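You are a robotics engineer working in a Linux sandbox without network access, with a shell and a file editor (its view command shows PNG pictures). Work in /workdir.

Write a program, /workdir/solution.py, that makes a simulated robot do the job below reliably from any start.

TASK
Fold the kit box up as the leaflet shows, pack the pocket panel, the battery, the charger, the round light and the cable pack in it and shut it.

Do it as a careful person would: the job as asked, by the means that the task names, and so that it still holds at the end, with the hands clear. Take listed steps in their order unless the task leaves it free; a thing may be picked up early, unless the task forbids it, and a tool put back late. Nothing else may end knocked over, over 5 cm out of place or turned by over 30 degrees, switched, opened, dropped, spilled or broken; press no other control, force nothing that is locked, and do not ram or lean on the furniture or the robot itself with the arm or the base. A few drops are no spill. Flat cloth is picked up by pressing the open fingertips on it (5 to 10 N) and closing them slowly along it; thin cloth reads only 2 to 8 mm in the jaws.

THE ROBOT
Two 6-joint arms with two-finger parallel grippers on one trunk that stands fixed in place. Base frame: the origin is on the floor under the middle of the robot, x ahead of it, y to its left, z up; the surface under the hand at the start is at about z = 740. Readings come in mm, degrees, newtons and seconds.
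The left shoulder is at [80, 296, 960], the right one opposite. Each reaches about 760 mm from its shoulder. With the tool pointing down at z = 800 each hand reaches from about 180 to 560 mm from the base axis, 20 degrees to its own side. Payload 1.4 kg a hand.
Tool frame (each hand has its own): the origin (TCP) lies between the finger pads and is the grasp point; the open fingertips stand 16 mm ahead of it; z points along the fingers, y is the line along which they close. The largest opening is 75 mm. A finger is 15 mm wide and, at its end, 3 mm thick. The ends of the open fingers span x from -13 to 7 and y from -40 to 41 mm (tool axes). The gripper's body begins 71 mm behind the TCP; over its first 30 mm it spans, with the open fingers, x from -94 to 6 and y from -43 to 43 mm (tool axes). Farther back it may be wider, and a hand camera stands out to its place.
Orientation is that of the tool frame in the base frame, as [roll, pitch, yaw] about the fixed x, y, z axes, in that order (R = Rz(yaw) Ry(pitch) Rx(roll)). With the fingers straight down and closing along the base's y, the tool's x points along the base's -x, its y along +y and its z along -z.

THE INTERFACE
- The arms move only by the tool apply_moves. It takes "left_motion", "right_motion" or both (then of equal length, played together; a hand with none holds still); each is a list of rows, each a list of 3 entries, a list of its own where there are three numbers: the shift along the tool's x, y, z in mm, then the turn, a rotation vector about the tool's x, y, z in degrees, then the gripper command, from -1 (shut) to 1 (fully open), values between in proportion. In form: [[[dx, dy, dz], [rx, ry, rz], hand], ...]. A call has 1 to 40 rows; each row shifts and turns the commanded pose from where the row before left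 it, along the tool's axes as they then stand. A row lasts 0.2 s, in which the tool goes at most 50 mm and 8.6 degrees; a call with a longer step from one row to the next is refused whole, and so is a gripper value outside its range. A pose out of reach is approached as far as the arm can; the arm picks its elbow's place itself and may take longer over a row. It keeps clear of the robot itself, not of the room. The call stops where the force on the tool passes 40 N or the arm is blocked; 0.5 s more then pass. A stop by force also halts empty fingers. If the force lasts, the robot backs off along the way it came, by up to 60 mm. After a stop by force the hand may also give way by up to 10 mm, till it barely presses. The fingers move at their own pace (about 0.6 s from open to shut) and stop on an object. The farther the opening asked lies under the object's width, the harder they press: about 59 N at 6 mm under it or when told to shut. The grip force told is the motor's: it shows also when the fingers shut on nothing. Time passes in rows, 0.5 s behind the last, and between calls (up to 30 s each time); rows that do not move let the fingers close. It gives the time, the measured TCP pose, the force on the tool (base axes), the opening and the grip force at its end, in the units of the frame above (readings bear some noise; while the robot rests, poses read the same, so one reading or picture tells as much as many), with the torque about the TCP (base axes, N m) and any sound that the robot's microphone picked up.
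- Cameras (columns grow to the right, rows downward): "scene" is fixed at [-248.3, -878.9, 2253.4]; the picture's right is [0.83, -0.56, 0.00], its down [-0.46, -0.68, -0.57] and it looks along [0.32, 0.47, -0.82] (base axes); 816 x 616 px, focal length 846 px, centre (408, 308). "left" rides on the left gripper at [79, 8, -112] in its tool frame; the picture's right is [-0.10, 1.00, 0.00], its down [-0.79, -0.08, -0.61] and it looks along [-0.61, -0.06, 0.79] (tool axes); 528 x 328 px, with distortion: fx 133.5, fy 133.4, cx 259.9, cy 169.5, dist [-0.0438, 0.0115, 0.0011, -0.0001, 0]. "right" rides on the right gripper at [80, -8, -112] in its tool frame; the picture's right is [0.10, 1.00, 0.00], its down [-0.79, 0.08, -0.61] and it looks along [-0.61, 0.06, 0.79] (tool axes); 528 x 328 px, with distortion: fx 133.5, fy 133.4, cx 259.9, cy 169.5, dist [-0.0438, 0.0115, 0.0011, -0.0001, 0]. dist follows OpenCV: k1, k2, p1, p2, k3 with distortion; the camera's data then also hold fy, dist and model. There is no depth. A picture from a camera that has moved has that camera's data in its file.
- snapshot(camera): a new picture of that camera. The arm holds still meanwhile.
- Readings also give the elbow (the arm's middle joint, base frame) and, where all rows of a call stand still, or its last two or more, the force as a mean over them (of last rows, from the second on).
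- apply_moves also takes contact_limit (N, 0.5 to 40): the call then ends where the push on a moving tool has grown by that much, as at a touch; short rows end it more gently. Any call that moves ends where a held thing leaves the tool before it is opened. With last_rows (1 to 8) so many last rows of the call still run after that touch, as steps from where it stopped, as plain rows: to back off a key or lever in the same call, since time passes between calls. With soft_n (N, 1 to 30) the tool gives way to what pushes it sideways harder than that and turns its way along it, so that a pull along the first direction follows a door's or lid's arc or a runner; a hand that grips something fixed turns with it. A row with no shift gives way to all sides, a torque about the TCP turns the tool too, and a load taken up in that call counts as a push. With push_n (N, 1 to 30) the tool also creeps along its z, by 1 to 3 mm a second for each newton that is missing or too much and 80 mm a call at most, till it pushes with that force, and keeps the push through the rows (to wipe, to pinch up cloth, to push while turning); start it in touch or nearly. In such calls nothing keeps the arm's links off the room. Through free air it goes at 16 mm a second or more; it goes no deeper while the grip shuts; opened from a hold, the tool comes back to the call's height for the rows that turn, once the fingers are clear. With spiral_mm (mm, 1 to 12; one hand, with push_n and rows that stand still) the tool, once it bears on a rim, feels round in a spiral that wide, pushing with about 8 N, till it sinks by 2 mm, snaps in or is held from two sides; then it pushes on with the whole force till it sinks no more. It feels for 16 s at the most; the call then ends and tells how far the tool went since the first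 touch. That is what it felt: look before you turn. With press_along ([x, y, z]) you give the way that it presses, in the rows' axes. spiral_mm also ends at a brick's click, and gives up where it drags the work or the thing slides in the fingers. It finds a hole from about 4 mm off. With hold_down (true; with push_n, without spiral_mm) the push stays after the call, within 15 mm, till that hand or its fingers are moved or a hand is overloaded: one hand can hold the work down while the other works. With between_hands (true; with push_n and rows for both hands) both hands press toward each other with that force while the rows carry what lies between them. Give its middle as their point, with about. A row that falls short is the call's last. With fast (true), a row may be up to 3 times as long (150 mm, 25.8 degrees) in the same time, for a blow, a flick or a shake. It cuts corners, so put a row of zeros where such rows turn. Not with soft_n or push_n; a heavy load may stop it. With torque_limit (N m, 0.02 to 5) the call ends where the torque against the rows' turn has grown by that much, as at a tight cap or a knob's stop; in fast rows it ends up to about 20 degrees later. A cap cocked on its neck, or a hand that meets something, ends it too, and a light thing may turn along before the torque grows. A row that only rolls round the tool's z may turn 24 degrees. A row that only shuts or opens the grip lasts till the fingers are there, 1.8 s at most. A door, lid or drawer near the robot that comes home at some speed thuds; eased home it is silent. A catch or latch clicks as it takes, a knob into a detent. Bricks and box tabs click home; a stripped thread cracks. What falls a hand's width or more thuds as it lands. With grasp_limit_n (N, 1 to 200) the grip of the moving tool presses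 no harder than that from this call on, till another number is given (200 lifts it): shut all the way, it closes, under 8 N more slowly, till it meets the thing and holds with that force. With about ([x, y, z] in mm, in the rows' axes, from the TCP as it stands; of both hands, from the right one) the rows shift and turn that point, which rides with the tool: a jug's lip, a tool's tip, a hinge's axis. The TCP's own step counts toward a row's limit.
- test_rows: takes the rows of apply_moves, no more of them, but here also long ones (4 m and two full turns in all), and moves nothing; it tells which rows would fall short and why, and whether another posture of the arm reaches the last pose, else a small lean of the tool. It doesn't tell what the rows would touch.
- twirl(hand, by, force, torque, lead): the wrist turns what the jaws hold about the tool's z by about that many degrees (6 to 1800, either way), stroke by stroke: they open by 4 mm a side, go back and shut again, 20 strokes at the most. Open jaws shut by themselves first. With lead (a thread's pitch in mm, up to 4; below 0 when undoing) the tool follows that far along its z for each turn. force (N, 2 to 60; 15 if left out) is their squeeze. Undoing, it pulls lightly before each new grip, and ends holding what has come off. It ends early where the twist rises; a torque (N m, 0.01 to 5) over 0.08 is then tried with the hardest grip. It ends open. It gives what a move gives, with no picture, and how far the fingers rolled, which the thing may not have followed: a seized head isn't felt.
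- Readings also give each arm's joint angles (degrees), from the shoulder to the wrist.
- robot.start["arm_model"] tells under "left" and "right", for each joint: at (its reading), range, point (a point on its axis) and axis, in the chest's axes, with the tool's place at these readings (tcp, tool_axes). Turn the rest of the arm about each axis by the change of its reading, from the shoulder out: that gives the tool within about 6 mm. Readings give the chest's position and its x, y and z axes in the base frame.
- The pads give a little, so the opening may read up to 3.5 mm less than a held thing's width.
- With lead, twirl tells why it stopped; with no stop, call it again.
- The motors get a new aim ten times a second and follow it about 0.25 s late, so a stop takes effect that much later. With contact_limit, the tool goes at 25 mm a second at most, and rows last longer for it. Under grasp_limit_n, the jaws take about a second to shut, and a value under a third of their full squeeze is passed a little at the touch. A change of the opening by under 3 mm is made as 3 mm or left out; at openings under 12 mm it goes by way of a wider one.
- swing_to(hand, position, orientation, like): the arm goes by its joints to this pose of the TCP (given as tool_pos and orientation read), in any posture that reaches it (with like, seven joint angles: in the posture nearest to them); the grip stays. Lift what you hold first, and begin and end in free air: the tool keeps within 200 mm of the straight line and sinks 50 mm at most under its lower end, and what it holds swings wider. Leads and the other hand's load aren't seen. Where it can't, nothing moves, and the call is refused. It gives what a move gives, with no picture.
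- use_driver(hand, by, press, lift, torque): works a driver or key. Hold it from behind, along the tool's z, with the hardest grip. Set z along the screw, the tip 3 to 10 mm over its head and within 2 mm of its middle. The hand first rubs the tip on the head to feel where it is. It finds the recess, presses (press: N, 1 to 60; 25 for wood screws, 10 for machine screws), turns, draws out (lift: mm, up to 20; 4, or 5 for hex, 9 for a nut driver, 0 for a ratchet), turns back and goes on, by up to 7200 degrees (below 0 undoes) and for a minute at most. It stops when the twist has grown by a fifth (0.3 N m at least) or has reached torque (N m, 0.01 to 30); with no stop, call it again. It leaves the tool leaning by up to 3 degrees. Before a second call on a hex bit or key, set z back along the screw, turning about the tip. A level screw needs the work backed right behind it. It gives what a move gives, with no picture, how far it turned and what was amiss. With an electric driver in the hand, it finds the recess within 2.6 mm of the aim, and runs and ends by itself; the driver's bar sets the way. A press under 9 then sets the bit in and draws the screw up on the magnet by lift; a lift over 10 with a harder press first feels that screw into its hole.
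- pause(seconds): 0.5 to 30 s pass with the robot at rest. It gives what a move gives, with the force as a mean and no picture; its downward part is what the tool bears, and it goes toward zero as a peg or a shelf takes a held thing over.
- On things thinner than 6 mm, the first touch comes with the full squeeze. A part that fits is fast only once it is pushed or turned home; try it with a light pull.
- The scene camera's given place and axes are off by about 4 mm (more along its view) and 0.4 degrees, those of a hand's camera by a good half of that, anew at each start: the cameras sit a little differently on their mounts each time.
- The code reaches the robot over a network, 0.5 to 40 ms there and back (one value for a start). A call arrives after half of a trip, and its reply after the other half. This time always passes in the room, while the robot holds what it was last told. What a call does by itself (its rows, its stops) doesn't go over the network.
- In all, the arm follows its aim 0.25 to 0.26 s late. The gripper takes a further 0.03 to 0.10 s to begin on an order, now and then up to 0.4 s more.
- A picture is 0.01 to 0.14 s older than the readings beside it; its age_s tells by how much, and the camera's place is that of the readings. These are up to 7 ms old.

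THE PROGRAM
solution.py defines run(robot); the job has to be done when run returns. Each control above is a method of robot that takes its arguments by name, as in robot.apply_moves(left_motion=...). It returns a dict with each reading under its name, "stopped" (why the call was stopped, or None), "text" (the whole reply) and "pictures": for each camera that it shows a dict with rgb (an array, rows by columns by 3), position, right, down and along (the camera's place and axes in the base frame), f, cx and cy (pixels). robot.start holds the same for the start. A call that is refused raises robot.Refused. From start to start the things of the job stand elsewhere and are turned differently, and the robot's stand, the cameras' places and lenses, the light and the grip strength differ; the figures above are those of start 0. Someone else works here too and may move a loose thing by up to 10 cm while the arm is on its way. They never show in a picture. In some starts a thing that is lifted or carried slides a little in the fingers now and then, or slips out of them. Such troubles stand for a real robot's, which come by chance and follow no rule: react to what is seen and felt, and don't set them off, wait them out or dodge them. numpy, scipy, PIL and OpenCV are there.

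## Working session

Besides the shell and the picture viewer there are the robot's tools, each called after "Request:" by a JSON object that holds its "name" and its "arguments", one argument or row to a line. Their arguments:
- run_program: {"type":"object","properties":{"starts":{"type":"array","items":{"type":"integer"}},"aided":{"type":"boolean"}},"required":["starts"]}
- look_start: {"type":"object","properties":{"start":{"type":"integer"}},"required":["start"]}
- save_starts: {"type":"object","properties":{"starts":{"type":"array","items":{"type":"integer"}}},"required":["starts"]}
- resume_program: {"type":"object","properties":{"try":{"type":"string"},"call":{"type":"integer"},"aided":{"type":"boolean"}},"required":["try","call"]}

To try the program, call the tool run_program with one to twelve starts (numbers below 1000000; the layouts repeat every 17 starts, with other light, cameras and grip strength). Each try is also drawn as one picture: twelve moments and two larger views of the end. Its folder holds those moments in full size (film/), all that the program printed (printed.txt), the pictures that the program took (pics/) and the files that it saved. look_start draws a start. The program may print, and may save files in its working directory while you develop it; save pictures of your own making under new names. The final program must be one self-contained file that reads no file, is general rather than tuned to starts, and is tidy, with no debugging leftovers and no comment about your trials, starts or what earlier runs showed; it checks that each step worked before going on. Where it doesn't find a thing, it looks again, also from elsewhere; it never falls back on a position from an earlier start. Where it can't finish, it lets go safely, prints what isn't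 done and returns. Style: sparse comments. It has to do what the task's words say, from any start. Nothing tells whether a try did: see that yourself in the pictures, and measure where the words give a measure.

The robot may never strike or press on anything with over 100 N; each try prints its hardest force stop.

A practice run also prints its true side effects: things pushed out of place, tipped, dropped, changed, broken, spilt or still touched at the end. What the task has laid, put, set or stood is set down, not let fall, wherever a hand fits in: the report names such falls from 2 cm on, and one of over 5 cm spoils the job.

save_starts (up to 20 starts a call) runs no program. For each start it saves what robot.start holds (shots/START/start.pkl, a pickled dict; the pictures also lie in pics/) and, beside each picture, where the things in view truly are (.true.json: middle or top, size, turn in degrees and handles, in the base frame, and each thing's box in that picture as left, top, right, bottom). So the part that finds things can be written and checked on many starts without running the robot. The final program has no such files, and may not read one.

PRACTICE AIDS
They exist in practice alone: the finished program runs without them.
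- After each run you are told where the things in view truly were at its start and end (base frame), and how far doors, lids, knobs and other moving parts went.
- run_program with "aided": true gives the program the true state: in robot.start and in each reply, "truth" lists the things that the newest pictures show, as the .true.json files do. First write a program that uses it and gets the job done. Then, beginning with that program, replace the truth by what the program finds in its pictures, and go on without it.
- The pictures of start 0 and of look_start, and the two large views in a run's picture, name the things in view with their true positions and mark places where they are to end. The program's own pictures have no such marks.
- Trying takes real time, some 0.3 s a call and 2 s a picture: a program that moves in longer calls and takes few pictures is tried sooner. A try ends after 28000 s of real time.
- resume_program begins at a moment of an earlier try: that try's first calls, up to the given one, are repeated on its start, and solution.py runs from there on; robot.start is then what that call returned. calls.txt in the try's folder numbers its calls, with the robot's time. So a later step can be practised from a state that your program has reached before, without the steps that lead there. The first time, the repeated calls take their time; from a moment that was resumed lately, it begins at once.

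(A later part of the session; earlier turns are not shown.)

View /workdir/tmp/m0.png

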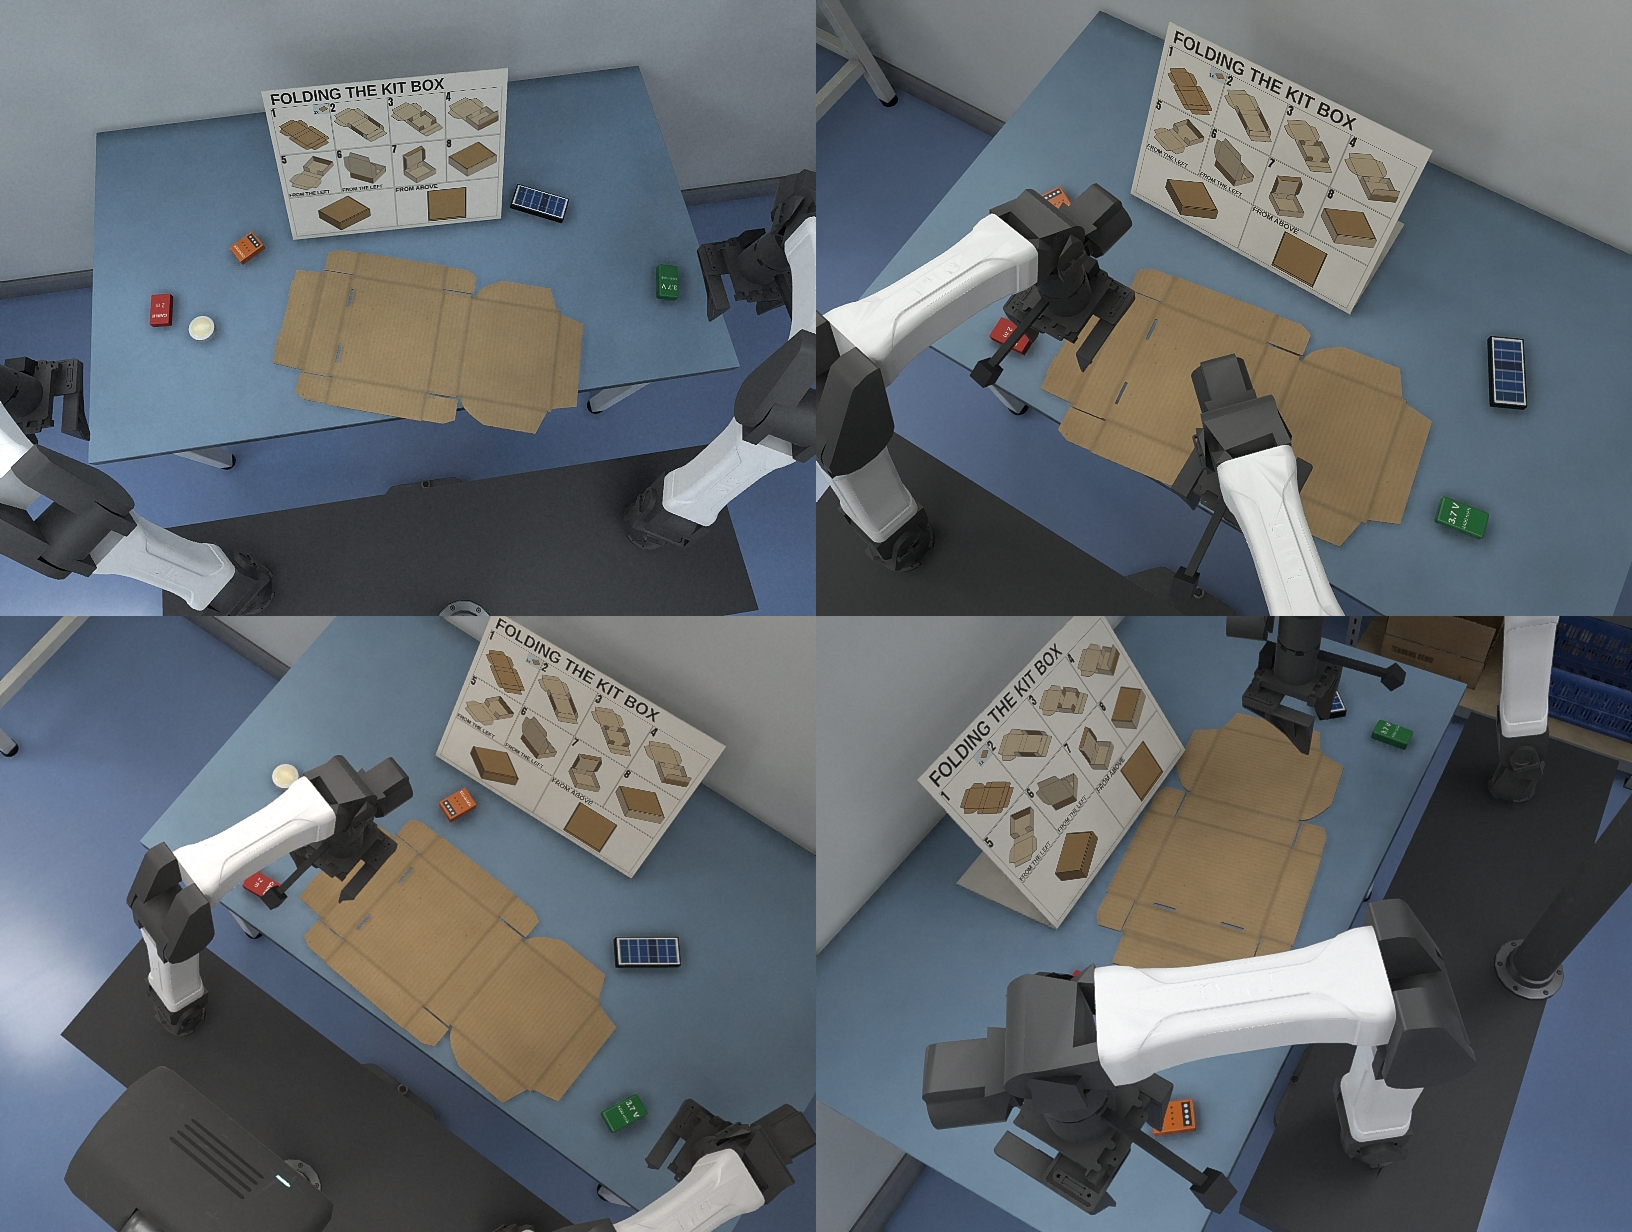

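View /workdir/tmp/m1.png

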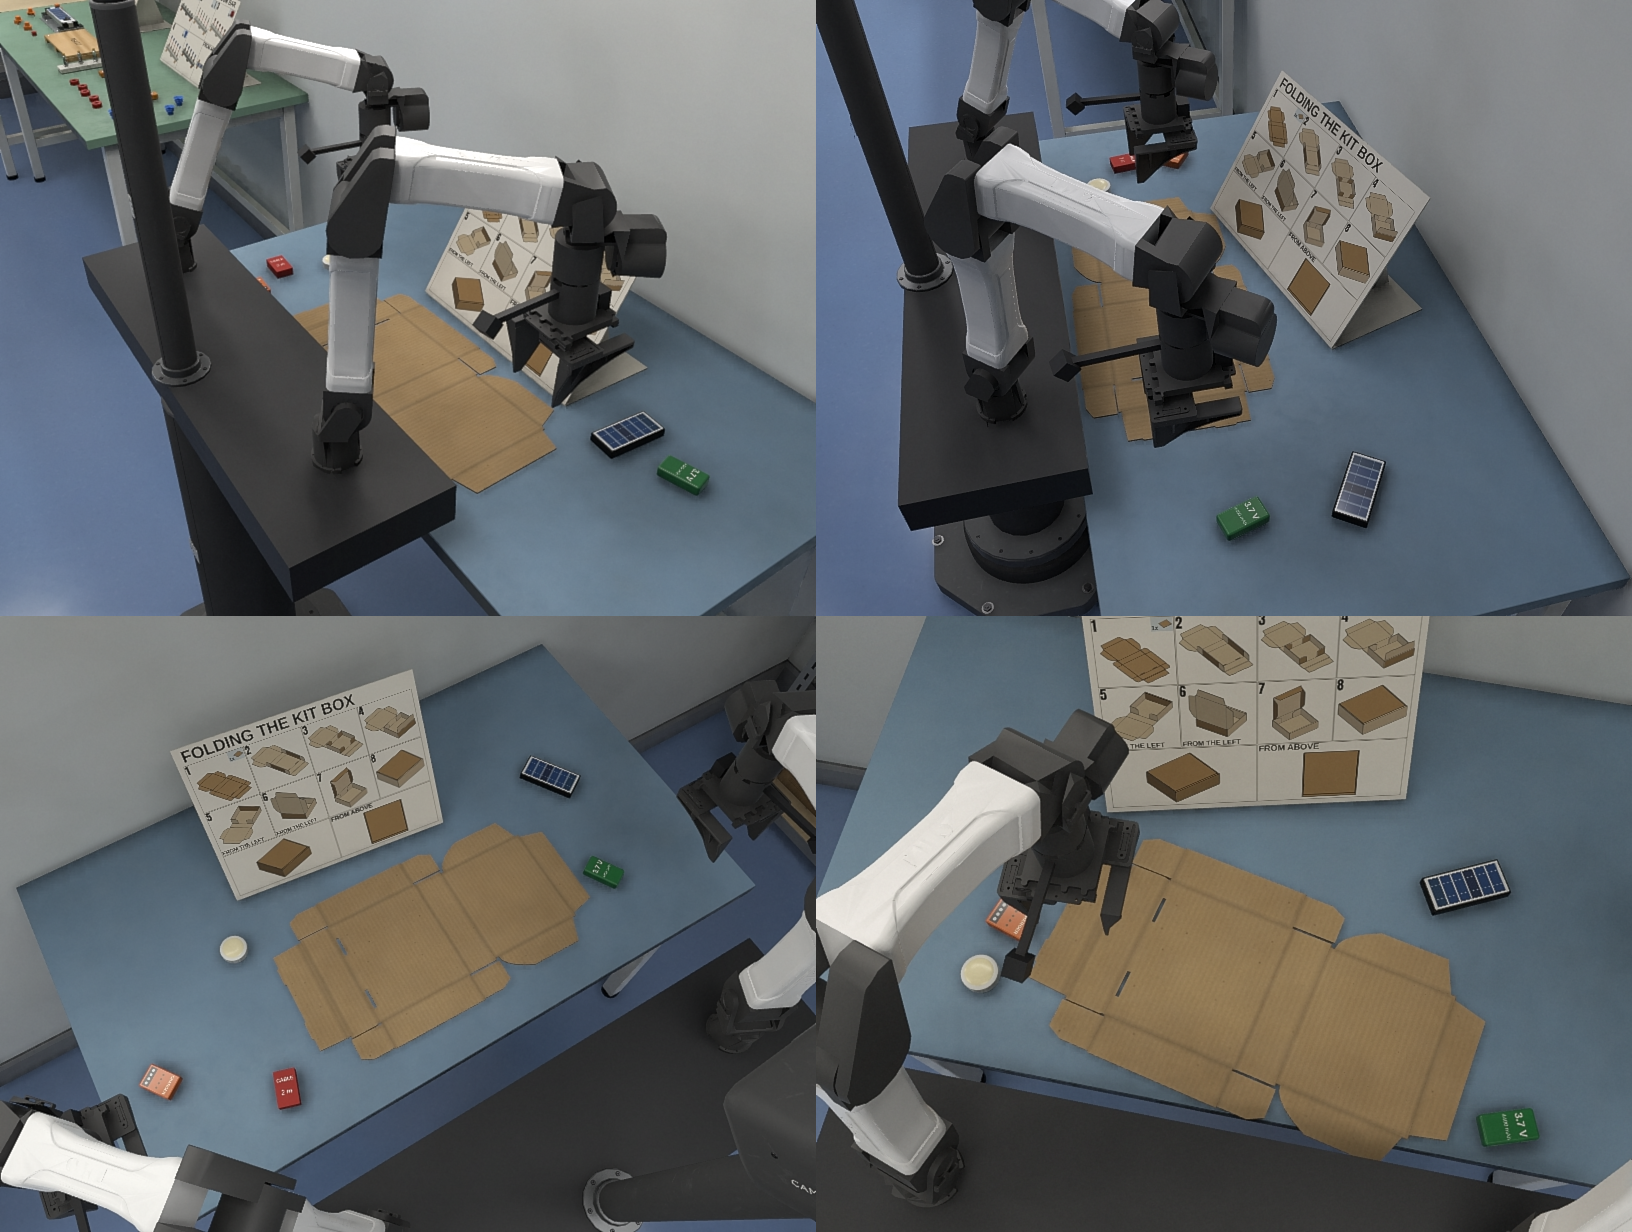

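View /workdir/tmp/m2.png

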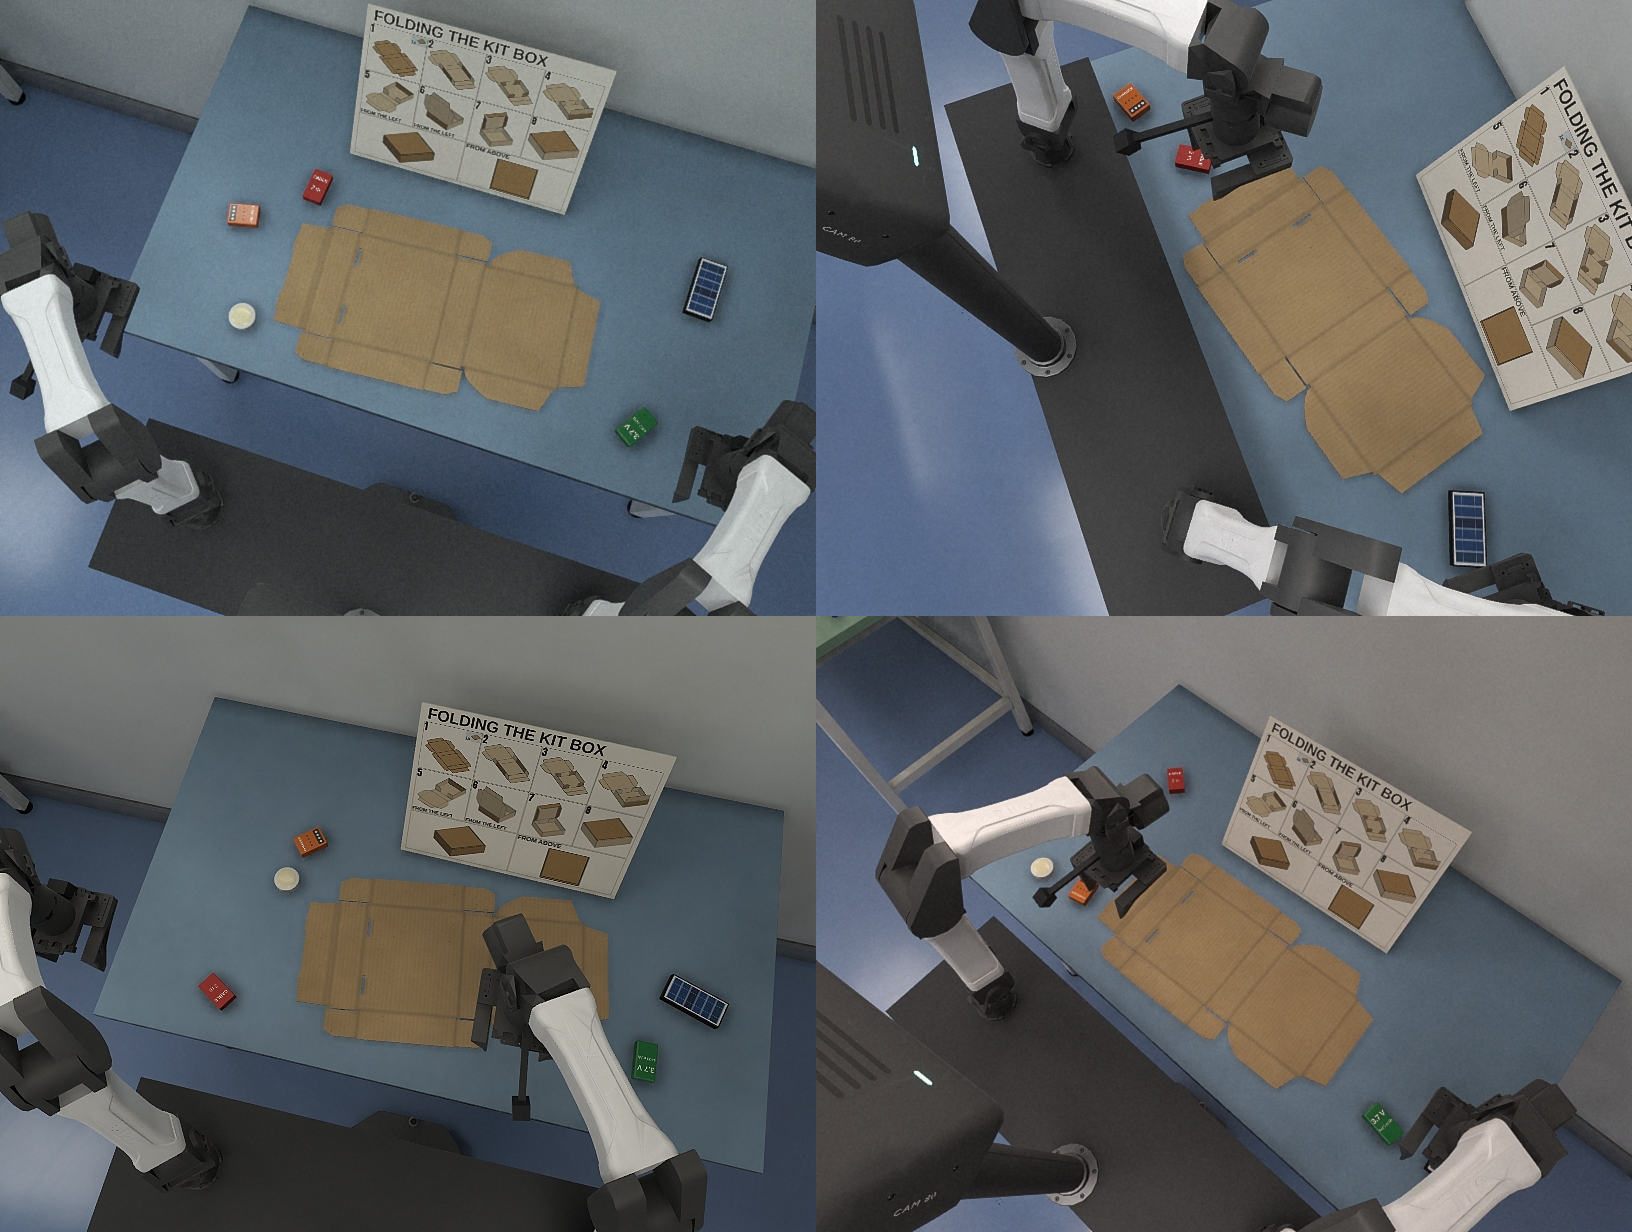

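View /workdir/tmp/m3.png

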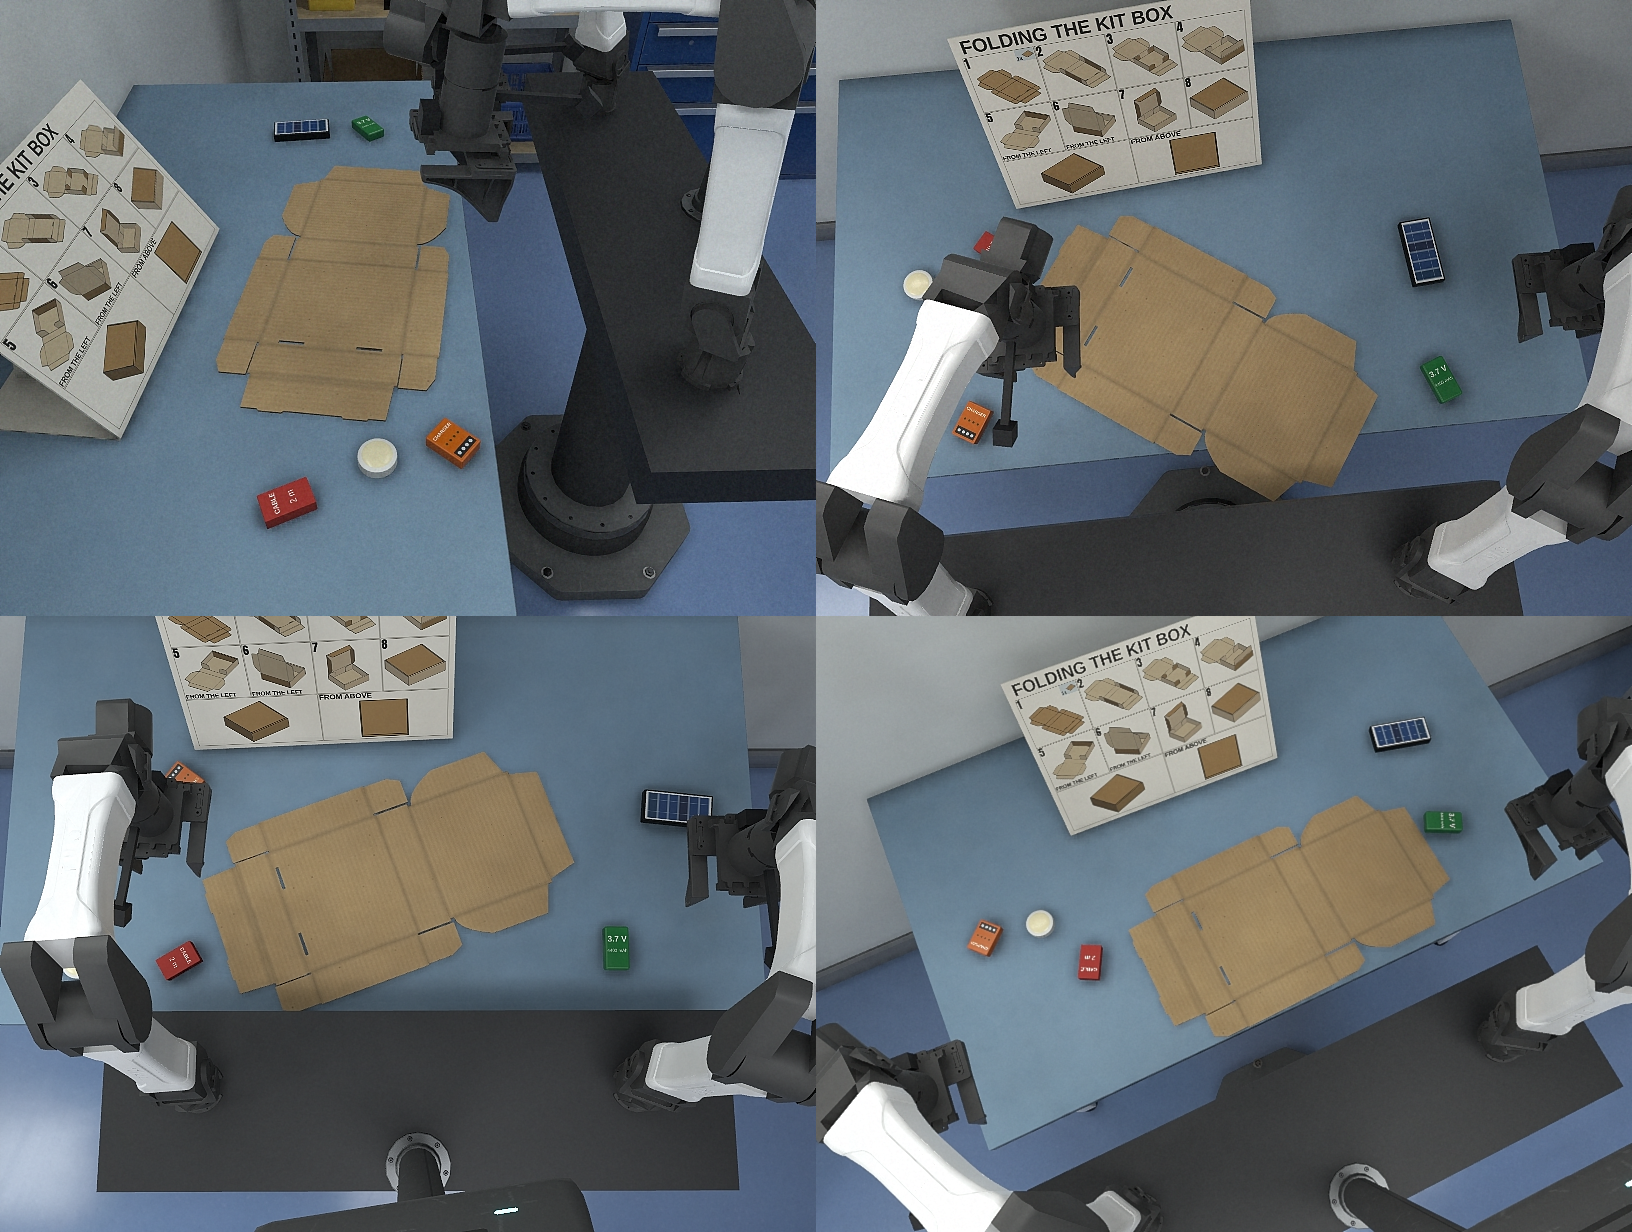

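```bash
cd /workdir; cat > tmp/b.py <<'E'
import json,pickle,cv2,numpy as np
im=cv2.imread('shots/8/pics/000_scene.png')[0:200,260:620]
cv2.imwrite('tmp/leaf8.png',cv2.resize(im,None,fx=4.5,fy=4.5,interpolation=cv2.INTER_CUBIC))
from collections import defaultdict
D=defaultdict(list)
for s in range(17):
    T={}
    for c in ['scene','left','right']:
        for t in json.load(open(f'shots/{s}/pics/000_{c}.true.json'))['things']: T[t['name']]=t
    b=T['kit box']; a=np.radians(b['yaw']); R=np.array([[np.cos(a),-np.sin(a),0],[np.sin(a),np.cos(a),0],[0,0,1]]); c=np.array(b['centre'])
    for n,t in T.items():
        if 'pivot' in t:
            D[n].append(np.r_[R.T@(t['centre']-c),R.T@(t['pivot']-c),R.T@t['axis'],R.T@(t['handles'][0]-c) if 'handles' in t else [0,0,0],t['shut_open']])
np.set_printoptions(precision=1,suppress=True,linewidth=200)
for n,v in D.items(): print(n,len(v),np.mean(v,0))
# rectified mean
acc=[]
for s in [1,7,9,13,15,16,10,8]:
    st=pickle.load(open(f'shots/{s}/start.pkl','rb')); p=st['pictures']['scene']
    b=[t for t in json.load(open(f'shots/{s}/pics/000_scene.true.json'))['things'] if t['name']=='kit box'][0]
    a=np.radians(b['yaw']); R=np.array([[np.cos(a),-np.sin(a),0],[np.sin(a),np.cos(a),0],[0,0,1]]); c=np.array(b['centre'])
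    ys,xs=np.meshgrid(np.arange(-240,400,.4),np.arange(-180,180,.4))
    P=np.stack([xs,ys,xs*0+2],-1)@R.T+c-p['position']
    u=p['cx']+p['f']*(P@p['right'])/(P@p['along']); v=p['cy']+p['f']*(P@p['down'])/(P@p['along'])
    o=cv2.remap(p['rgb'][...,::-1],(u-.5).astype('f4'),(v-.5).astype('f4'),cv2.INTER_CUBIC)
    cv2.imwrite(f'tmp/rect{s}.png',o)
E
python3 tmp/b.py
```

```text
kit box right front ear 15 [ 128.  -117.5    0.   128.6  -88.2    0.    -1.     0.     0.   123.8 -140.1    0.    90.     0. ]
kit box right side 12 [128.3   0.    0.  101.6   0.1   0.   -0.   -1.    0.    0.    0.    0.   90.    0. ]
kit box front wall 10 [  -0.2 -118.1    0.    -0.2  -91.4    0.    -1.     0.     0.     0.     0.     0.    90.     0. ]
kit box wall top 11 [  -0.2 -148.2    0.    -0.1 -144.4    0.    -1.     0.     0.     0.     0.     0.    90.     0. ]
kit box inner wall 15 [  -0.3 -177.4    0.    -0.2 -151.4    0.    -1.     0.     0.    -0.2 -195.6    0.    90.     0. ]
kit box right back ear 11 [128.1 117.8   0.  128.7  88.4   0.    1.   -0.    0.  123.4 140.3   0.   90.    0. ]
kit box left front ear 9 [-128.2 -117.     0.  -128.7  -87.8    0.    -1.     0.     0.  -117.7 -139.9    0.    90.     0. ]
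kit box back wall 10 [ -0.  118.4   0.   -0.1  91.7   0.    1.   -0.    0.    0.    0.    0.   90.    0. ]
kit box left side 6 [-128.3    0.     0.  -101.5    0.     0.     0.     1.     0.     0.     0.     0.    90.     0. ]
kit box lid flap 14 [ -0.3 339.9   0.   -0.1 317.7   0.    1.   -0.    0.   -0.4 354.8   0.   90.    0. ]
kit box left lid wing 5 [-118.2  234.5    0.   -97.4  231.2    0.    -0.     1.     0.  -134.7  246.7    0.    90.     0. ]
kit box lid 9 [ -0.4 231.4   0.   -0.3 144.6   0.    1.    0.    0.    0.    0.    0.   90.    0. ]
kit box right lid wing 12 [117.5 234.9   0.   97.  231.7   0.   -0.   -1.    0.  133.9 247.1   0.   90.    0. ]
kit box left back ear 3 [-128.7  116.5    0.  -129.1   87.4    0.     1.     0.     0.  -118.5  139.2    0.    90.     0. ]
```

View /workdir/tmp/leaf8.png

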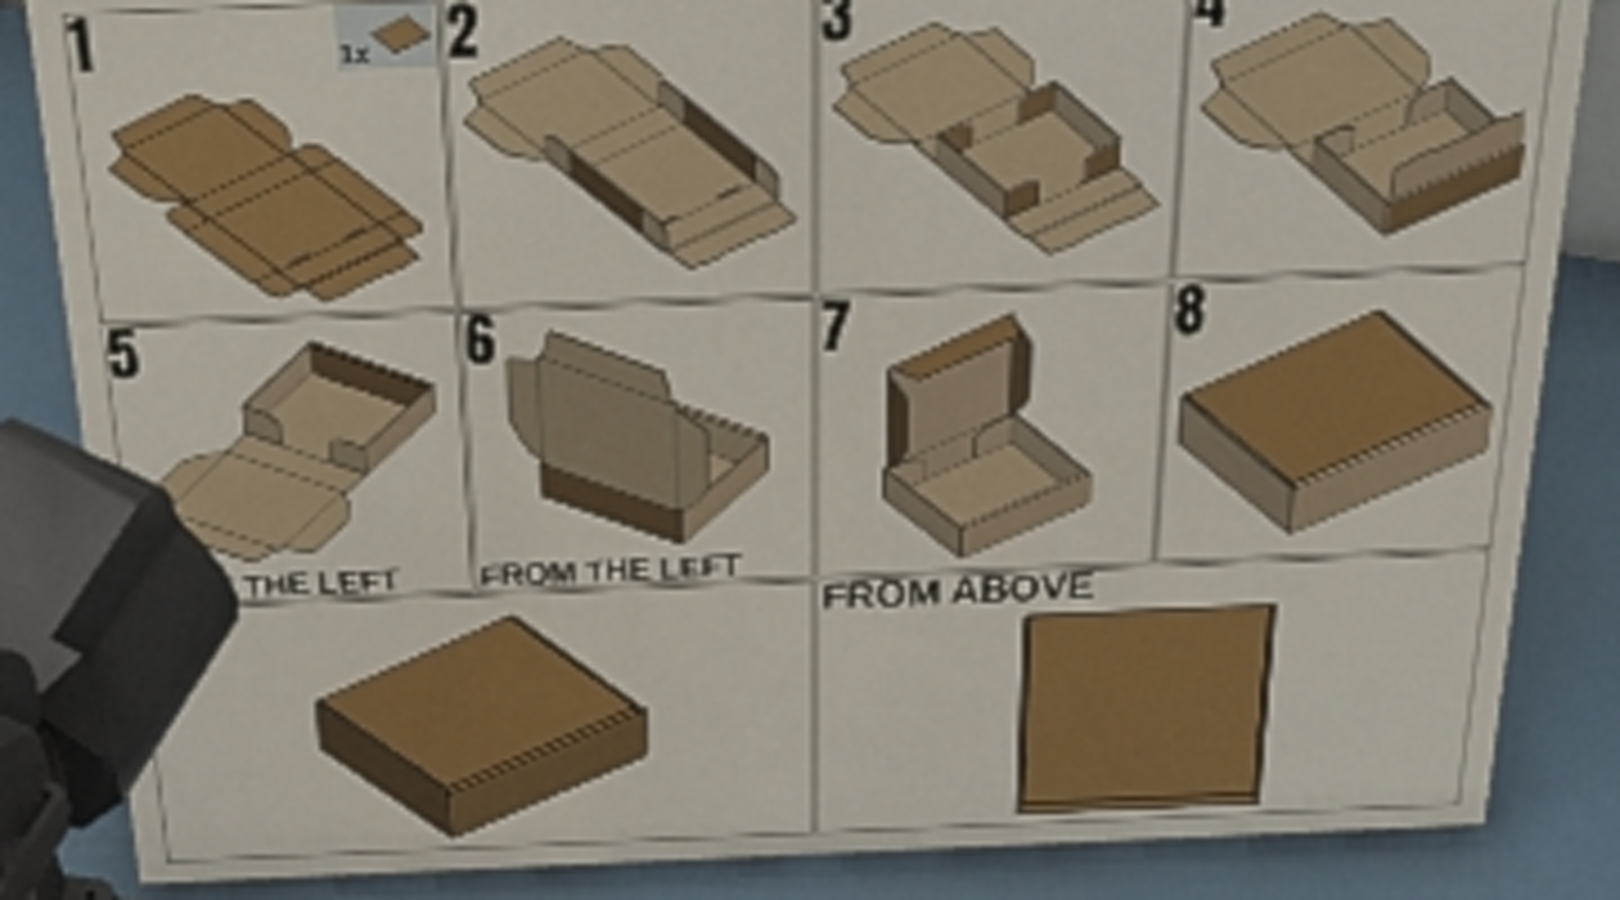

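View /workdir/tmp/rect15.png

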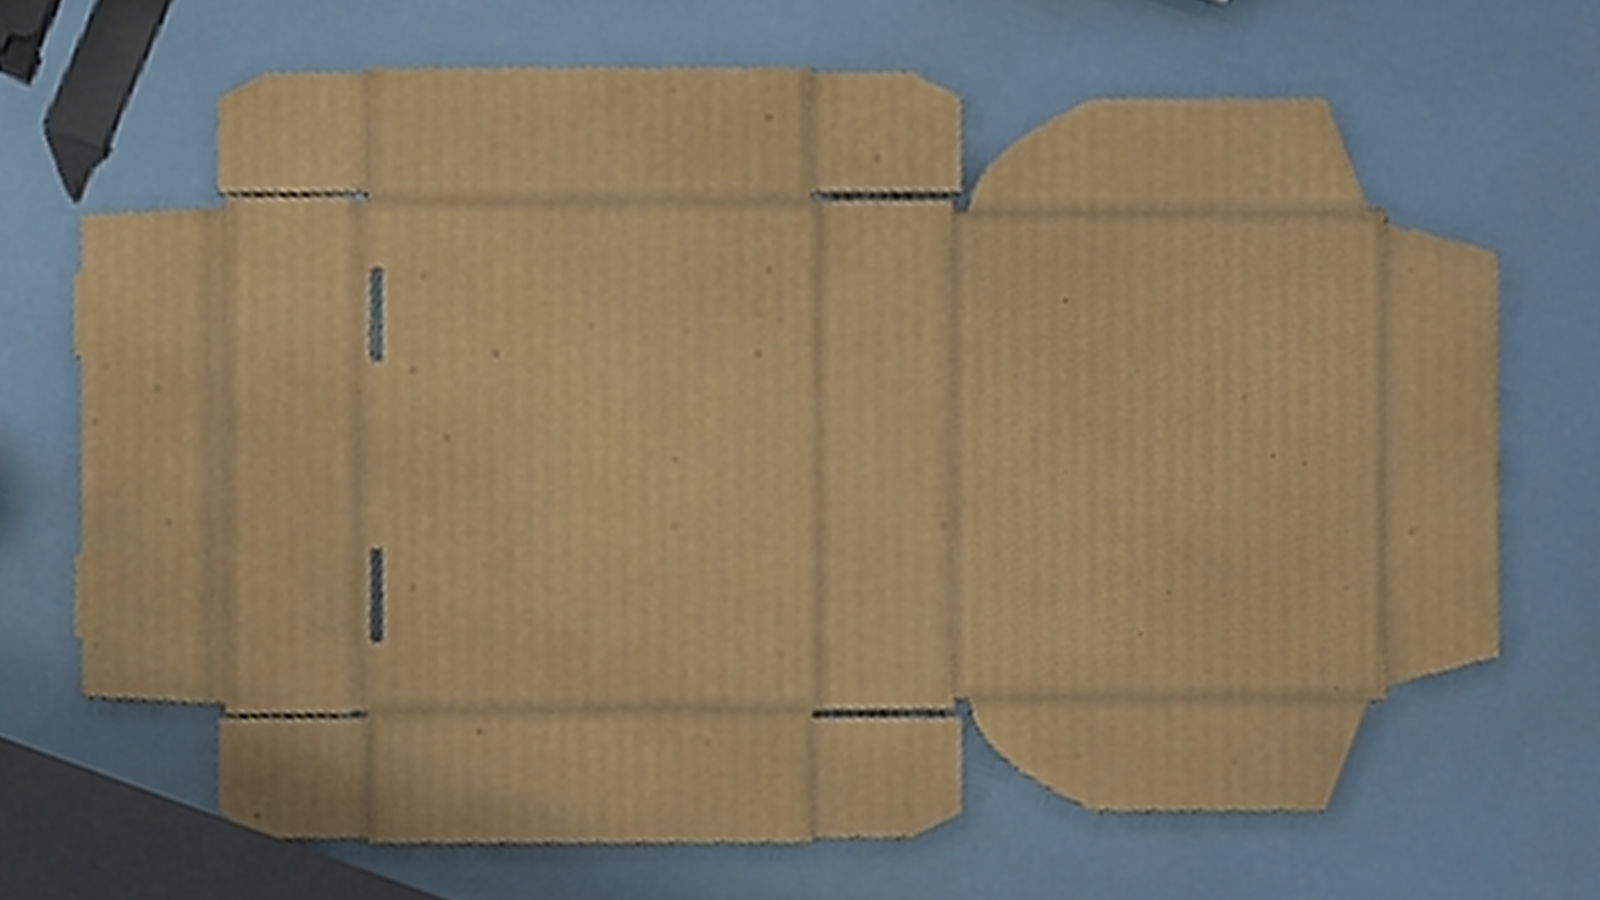

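```bash
cd /workdir; mkdir -p src; cat > src/base0.py <<'E'
import time
import numpy as np, cv2
from scipy.spatial.transform import Rotation as Rot
np.set_printoptions(precision=1,suppress=True,linewidth=200)
def eul(o): return Rot.from_euler('xyz',o,degrees=True).as_matrix()
def rv(v): return Rot.from_rotvec(v,degrees=True).as_matrix()
def lg(R): return Rot.from_matrix(R).as_rotvec(degrees=True)
DOWN=np.diag([-1.,1,-1])
class Bot:
    def __init__(s,robot):
        s.r=robot; s.last=robot.start
        s.cmd={h:s.pose(h) for h in('left','right')}
        s.g={'left':1,'right':1}
    def pose(s,h): return np.array(s.last[h+'_tool_pos'],float),eul(s.last[h+'_orientation'])
    def rows(s,h,p,R,g,n):
        p0,R0=s.cmd[h]; w=lg(R0.T@R)/n; out=[]
        for i in range(n):
            Ri=R0@rv(w*i); out.append([list(Ri.T@(p-p0)/n),list(w),g])
        s.cmd[h]=(np.array(p,float),R); s.g[h]=g
        return out
    def go(s,step=30,**kw):
        T={h:kw.pop(h) for h in('left','right') if h in kw}
        n=1
        for h,(p,R,g) in T.items():
            n=max(n,int(np.ceil(max(np.linalg.norm(p-s.cmd[h][0])/step,np.linalg.norm(lg(s.cmd[h][1].T@R))/8))))
        t=time.time()
        s.last=s.r.apply_moves(**{h+'_motion':s.rows(h,np.array(p,float),R,g,n) for h,(p,R,g) in T.items()},**kw)
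        print('dt',time.time()-t,list(s.last.get('pictures',{})),s.last['stopped'])
        for h in T: print(h,'cmd',s.cmd[h][0],'got',s.pose(h)[0],lg(s.pose(h)[1]@s.cmd[h][1].T),s.last[h+'_ft_force'],s.last[h+'_joint angles'])
        return s.last
E
cat src/base0.py > solution.py; cat >> solution.py <<'E'
def run(robot):
    b=Bot(robot)
    r=b.go(left=([400,200,1000],rv([-90,0,0])@DOWN,1),right=([380,-100,1000],DOWN,1))
    print(r['text']); print(list(r))
    t=time.time(); r=robot.snapshot(camera='scene'); print(time.time()-t,r['text'],list(r))
    print(r.get('truth'))
    r=robot.test_rows(left_motion=[[[0,0,400],[0,0,0],1]]); print(r)
    b.go(left=([400,60,900],rv([0,0,0])@DOWN,1),right=([400,-60,900],rv([50,0,0])@rv([0,0,-90])@DOWN,1))
    robot.snapshot(camera='right');robot.snapshot(camera='left');robot.snapshot(camera='scene')
    b.go(left=([400,60,900],rv([0,0,0])@DOWN,-1),right=([400,-60,900],rv([0,0,90])@DOWN,1))
    robot.snapshot(camera='right');robot.snapshot(camera='left');robot.snapshot(camera='scene')
    b.go(left=([400,520,1100],rv([0,0,0])@DOWN,-1))
    robot.snapshot(camera='scene')
    b.go(left=([400,560,1150],rv([45,0,0])@DOWN,-1))
    robot.snapshot(camera='scene')
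    b.go(left=([400,560,1150],rv([45,0,0])@rv([0,0,90])@DOWN,-1))
    robot.snapshot(camera='scene')
    b.go(left=([400,560,1150],rv([45,0,0])@rv([0,0,90])@DOWN,1))
    robot.snapshot(camera='scene')
    b.go(left=([400,560,1150],rv([45,0,0])@rv([0,0,-70])@DOWN,1))
    robot.snapshot(camera='scene')
E
```

```text
(no output)
```

Request:
{"name": "run_program", "arguments": {
  "starts": [13],
  "aided": true
}}

```text
start 13: the program ran to its end; ended at 21 s after 21 calls; force stops 0; side effects: none; picture: runs/002_start13/film.png
truly, at the start (base frame, mm): kit box middle [500.0, 67.0, 741.0], turned 172.0 degrees; pocket panel middle [602.0, -424.0, 748.0], turned 95.0 degrees; kit box inside top [500.0, 65.0, 743.0], turned 172.0 degrees; battery middle [470.0, -425.0, 749.0], turned -147.0 degrees; charger middle [350.0, 321.0, 749.0], turned -130.0 degrees; round light middle [443.0, 339.0, 749.0], turned 95.0 degrees; cable pack middle [547.0, 397.0, 749.0], turned -67.0 degrees; kit box right back ear middle [357.0, -32.0, 741.0], turned to 0.0 degrees (shut 90.0, open 0.0); kit box right lid wing middle [351.0, -149.0, 741.0], turned to 0.0 degrees (shut 90.0, open 0.0); kit box right side middle [373.0, 85.0, 741.0], turned to 0.0 degrees (shut 90.0, open 0.0); kit box right front ear middle [390.0, 201.0, 741.0], turned to -0.0 degrees (shut 90.0, open 0.0); kit box back wall middle [484.0, -50.0, 741.0], turned to -0.0 degrees (shut 90.0, open 0.0); kit box lid middle [468.0, -162.0, 741.0], turned to 0.0 degrees (shut 90.0, open 0.0); kit box front wall middle [517.0, 184.0, 741.0], turned to -0.0 degrees (shut 90.0, open 0.0); kit box wall top middle [521.0, 214.0, 741.0], turned to -0.0 degrees (shut 90.0, open 0.0); kit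 box inner wall middle [525.0, 243.0, 741.0], turned to -0.0 degrees (shut 90.0, open 0.0)
truly, at the end (base frame, mm): kit box middle [500.0, 67.0, 741.0], turned 172.0 degrees; pocket panel middle [602.0, -424.0, 748.0], turned 95.0 degrees; kit box inside top [500.0, 65.0, 743.0], turned 172.0 degrees; battery middle [470.0, -425.0, 749.0], turned -147.0 degrees; charger middle [350.0, 321.0, 749.0], turned -130.0 degrees; round light middle [443.0, 339.0, 749.0], turned 95.0 degrees; cable pack middle [547.0, 397.0, 749.0], turned -67.0 degrees; kit box right back ear middle [357.0, -32.0, 741.0], turned to 0.0 degrees (shut 90.0, open 0.0); kit box back wall middle [484.0, -50.0, 741.0], turned to -0.0 degrees (shut 90.0, open 0.0); kit box right lid wing middle [351.0, -149.0, 741.0], turned to 0.0 degrees (shut 90.0, open 0.0); kit box lid middle [468.0, -162.0, 741.0], turned to 0.0 degrees (shut 90.0, open 0.0); kit box right side middle [373.0, 85.0, 741.0], turned to 0.0 degrees (shut 90.0, open 0.0); kit box right front ear middle [390.0, 201.0, 741.0], turned to -0.0 degrees (shut 90.0, open 0.0); kit box left back ear middle [611.0, -67.0, 741.0], turned to 0.0 degrees (shut 90.0, open 0.0); kit box lid flap middle [453.0, -270.0, 741.0], turned to 0.0 degrees (shut 90.0, open 0.0); kit box left lid wing middle [584.0, -182.0, 741.0], turned to 0.0 degrees (shut 90.0, open 0.0)
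truly, parts that move: kit box right back ear turns from 90 (shut) to 0 (open) degrees: 0 at the start, 0 to 0 on the way, 0 at the end; kit box right lid wing turns from 90 (shut) to 0 (open) degrees: 0 at the start, 0 to 0 on the way, 0 at the end; kit box right side turns from 90 (shut) to 0 (open) degrees: 0 at the start, 0 to 0 on the way, 0 at the end; kit box right front ear turns from 90 (shut) to 0 (open) degrees: -0 at the start, -0 to -0 on the way, -0 at the end; kit box back wall turns from 90 (shut) to 0 (open) degrees: -0 at the start, -0 to -0 on the way, -0 at the end; kit box lid turns from 90 (shut) to 0 (open) degrees: 0 at the start, 0 to 0 on the way, 0 at the end; kit box front wall turns from 90 (shut) to 0 (open) degrees: -0 at the start, -0 to -0 on the way, -0 at the end; kit box wall top turns from 90 (shut) to 0 (open) degrees: -0 at the start, -0 to -0 on the way, -0 at the end
ide', 'centre': [373.0, 85.0, 741.0], 'moves': 'turns', 'axis': [0.14, 0.99, 0.0], 'pivot': [400.0, 81.0, 741.0], 'now': 0.0, 'shut_open': [90.0, 0.0]}, {'name': 'kit box lid', 'centre': [468.0, -162.0, 741.0], 'moves': 'turns', 'axis': [-0.99, 0.14, 0.0], 'pivot': [480.0, -76.0, 741.0], 'now': 0.0, 'shut_open': [90.0, 0.0]}, {'name': 'kit box back wall', 'centre': [484.0, -50.0, 741.0], 'moves': 'turns', 'axis': [-0.99, 0.14, 0.0], 'pivot': [488.0, -24.0, 741.0], 'now': -0.0, 'shut_open': [90.0, 0.0]}, {'name': 'kit box front wall', 'centre': [517.0, 184.0, 741.0], 'moves': 'turns', 'axis': [0.99, -0.14, 0.0], 'pivot': [513.0, 158.0, 741.0], 'now': -0.0, 'shut_open': [90.0, 0.0]}, {'name': 'kit box wall top', 'centre': [521.0, 214.0, 741.0], 'moves': 'turns', 'axis': [0.99, -0.14, 0.0], 'pivot': [520.0, 210.0, 741.0], 'now': -0.0, 'shut_open': [90.0, 0.0]}, {'name':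 'kit box inner wall', 'centre': [525.0, 243.0, 741.0], 'handles': [[527.0, 261.0, 741.0]], 'moves': 'turns', 'axis': [0.99, -0.14, 0.0], 'pivot': [521.0, 217.0, 741.0], 'now': -0.0, 'shut_open': [90.0, 0.0]}], 'pictures': {}}
dt 1.5951454639434814 [] None
left cmd [400.  60. 900.] got [384.8  76.2 866.9] [13.3 -0.2 -0.2] [-3.5, 4.2, -0.2] [35.5, 46.8, 0.0, 65.7, 75.1, 100.9, 36.0]
right cmd [400. -60. 900.] got [392.5 -56.1 894.9] [-0.3 -0.1  0. ] [-0.4, -0.5, 0.2] [14.9, 24.2, 0.0, 119.2, 19.7, 42.5, 112.4]
dt 1.4695611000061035 [] None
left cmd [400.  60. 900.] got [385.3  76.1 865.9] [13.5 -0.1  0. ] [-0.5, -0.2, -1.1] [35.5, 47.3, 0.0, 65.2, 75.4, 101.0, 36.2]
right cmd [400. -60. 900.] got [389.3 -56.8 895.2] [  0.6  39.8 -85.4] [-2.9, -1.1, -0.1] [22.2, 57.2, 0.0, 51.1, 87.3, 57.0, 16.2]
dt 1.3591225147247314 [] None
left cmd [ 400.  520. 1100.] got [384.6 247.5 998.4] [13.4 -0.1  0.1] [-0.3, -0.2, -0.6] [13.9, 25.6, 0.0, 70.0, 87.6, 103.0, 14.4]
dt 0.5213046073913574 [] None
left cmd [ 400.  560. 1150.] got [385.1 248.9 999.3] [-30.8  -0.3   0. ] [-2.3, 0.4, -0.7] [14.0, 25.7, 0.0, 69.8, 87.8, 103.9, 14.5]
dt 1.9592678546905518 [] None
left cmd [ 400.  560. 1150.] got [383.6 249.3 998. ] [-30.6  -0.1  -0.4] [-2.2, 1.3, -1.2] [8.7, 12.8, 0.0, 84.9, 84.2, 104.3, 98.7]
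dt 0.5665662288665771 [] None
left cmd [ 400.  560. 1150.] got [383.6 250.  998. ] [-30.6  -0.1  -0.2] [1.1, 0.0, 1.3] [8.6, 12.8, 0.0, 84.9, 84.2, 104.3, 98.7]
dt 1.9896125793457031 [] None
left cmd [ 400.  560. 1150.] got [382.8 249.3 997.1] [-30.4  -0.2  -0.1] [-0.4, 0.4, -0.5] [21.5, 21.7, 0.0, 78.4, 85.2, 103.7, -47.9]
```

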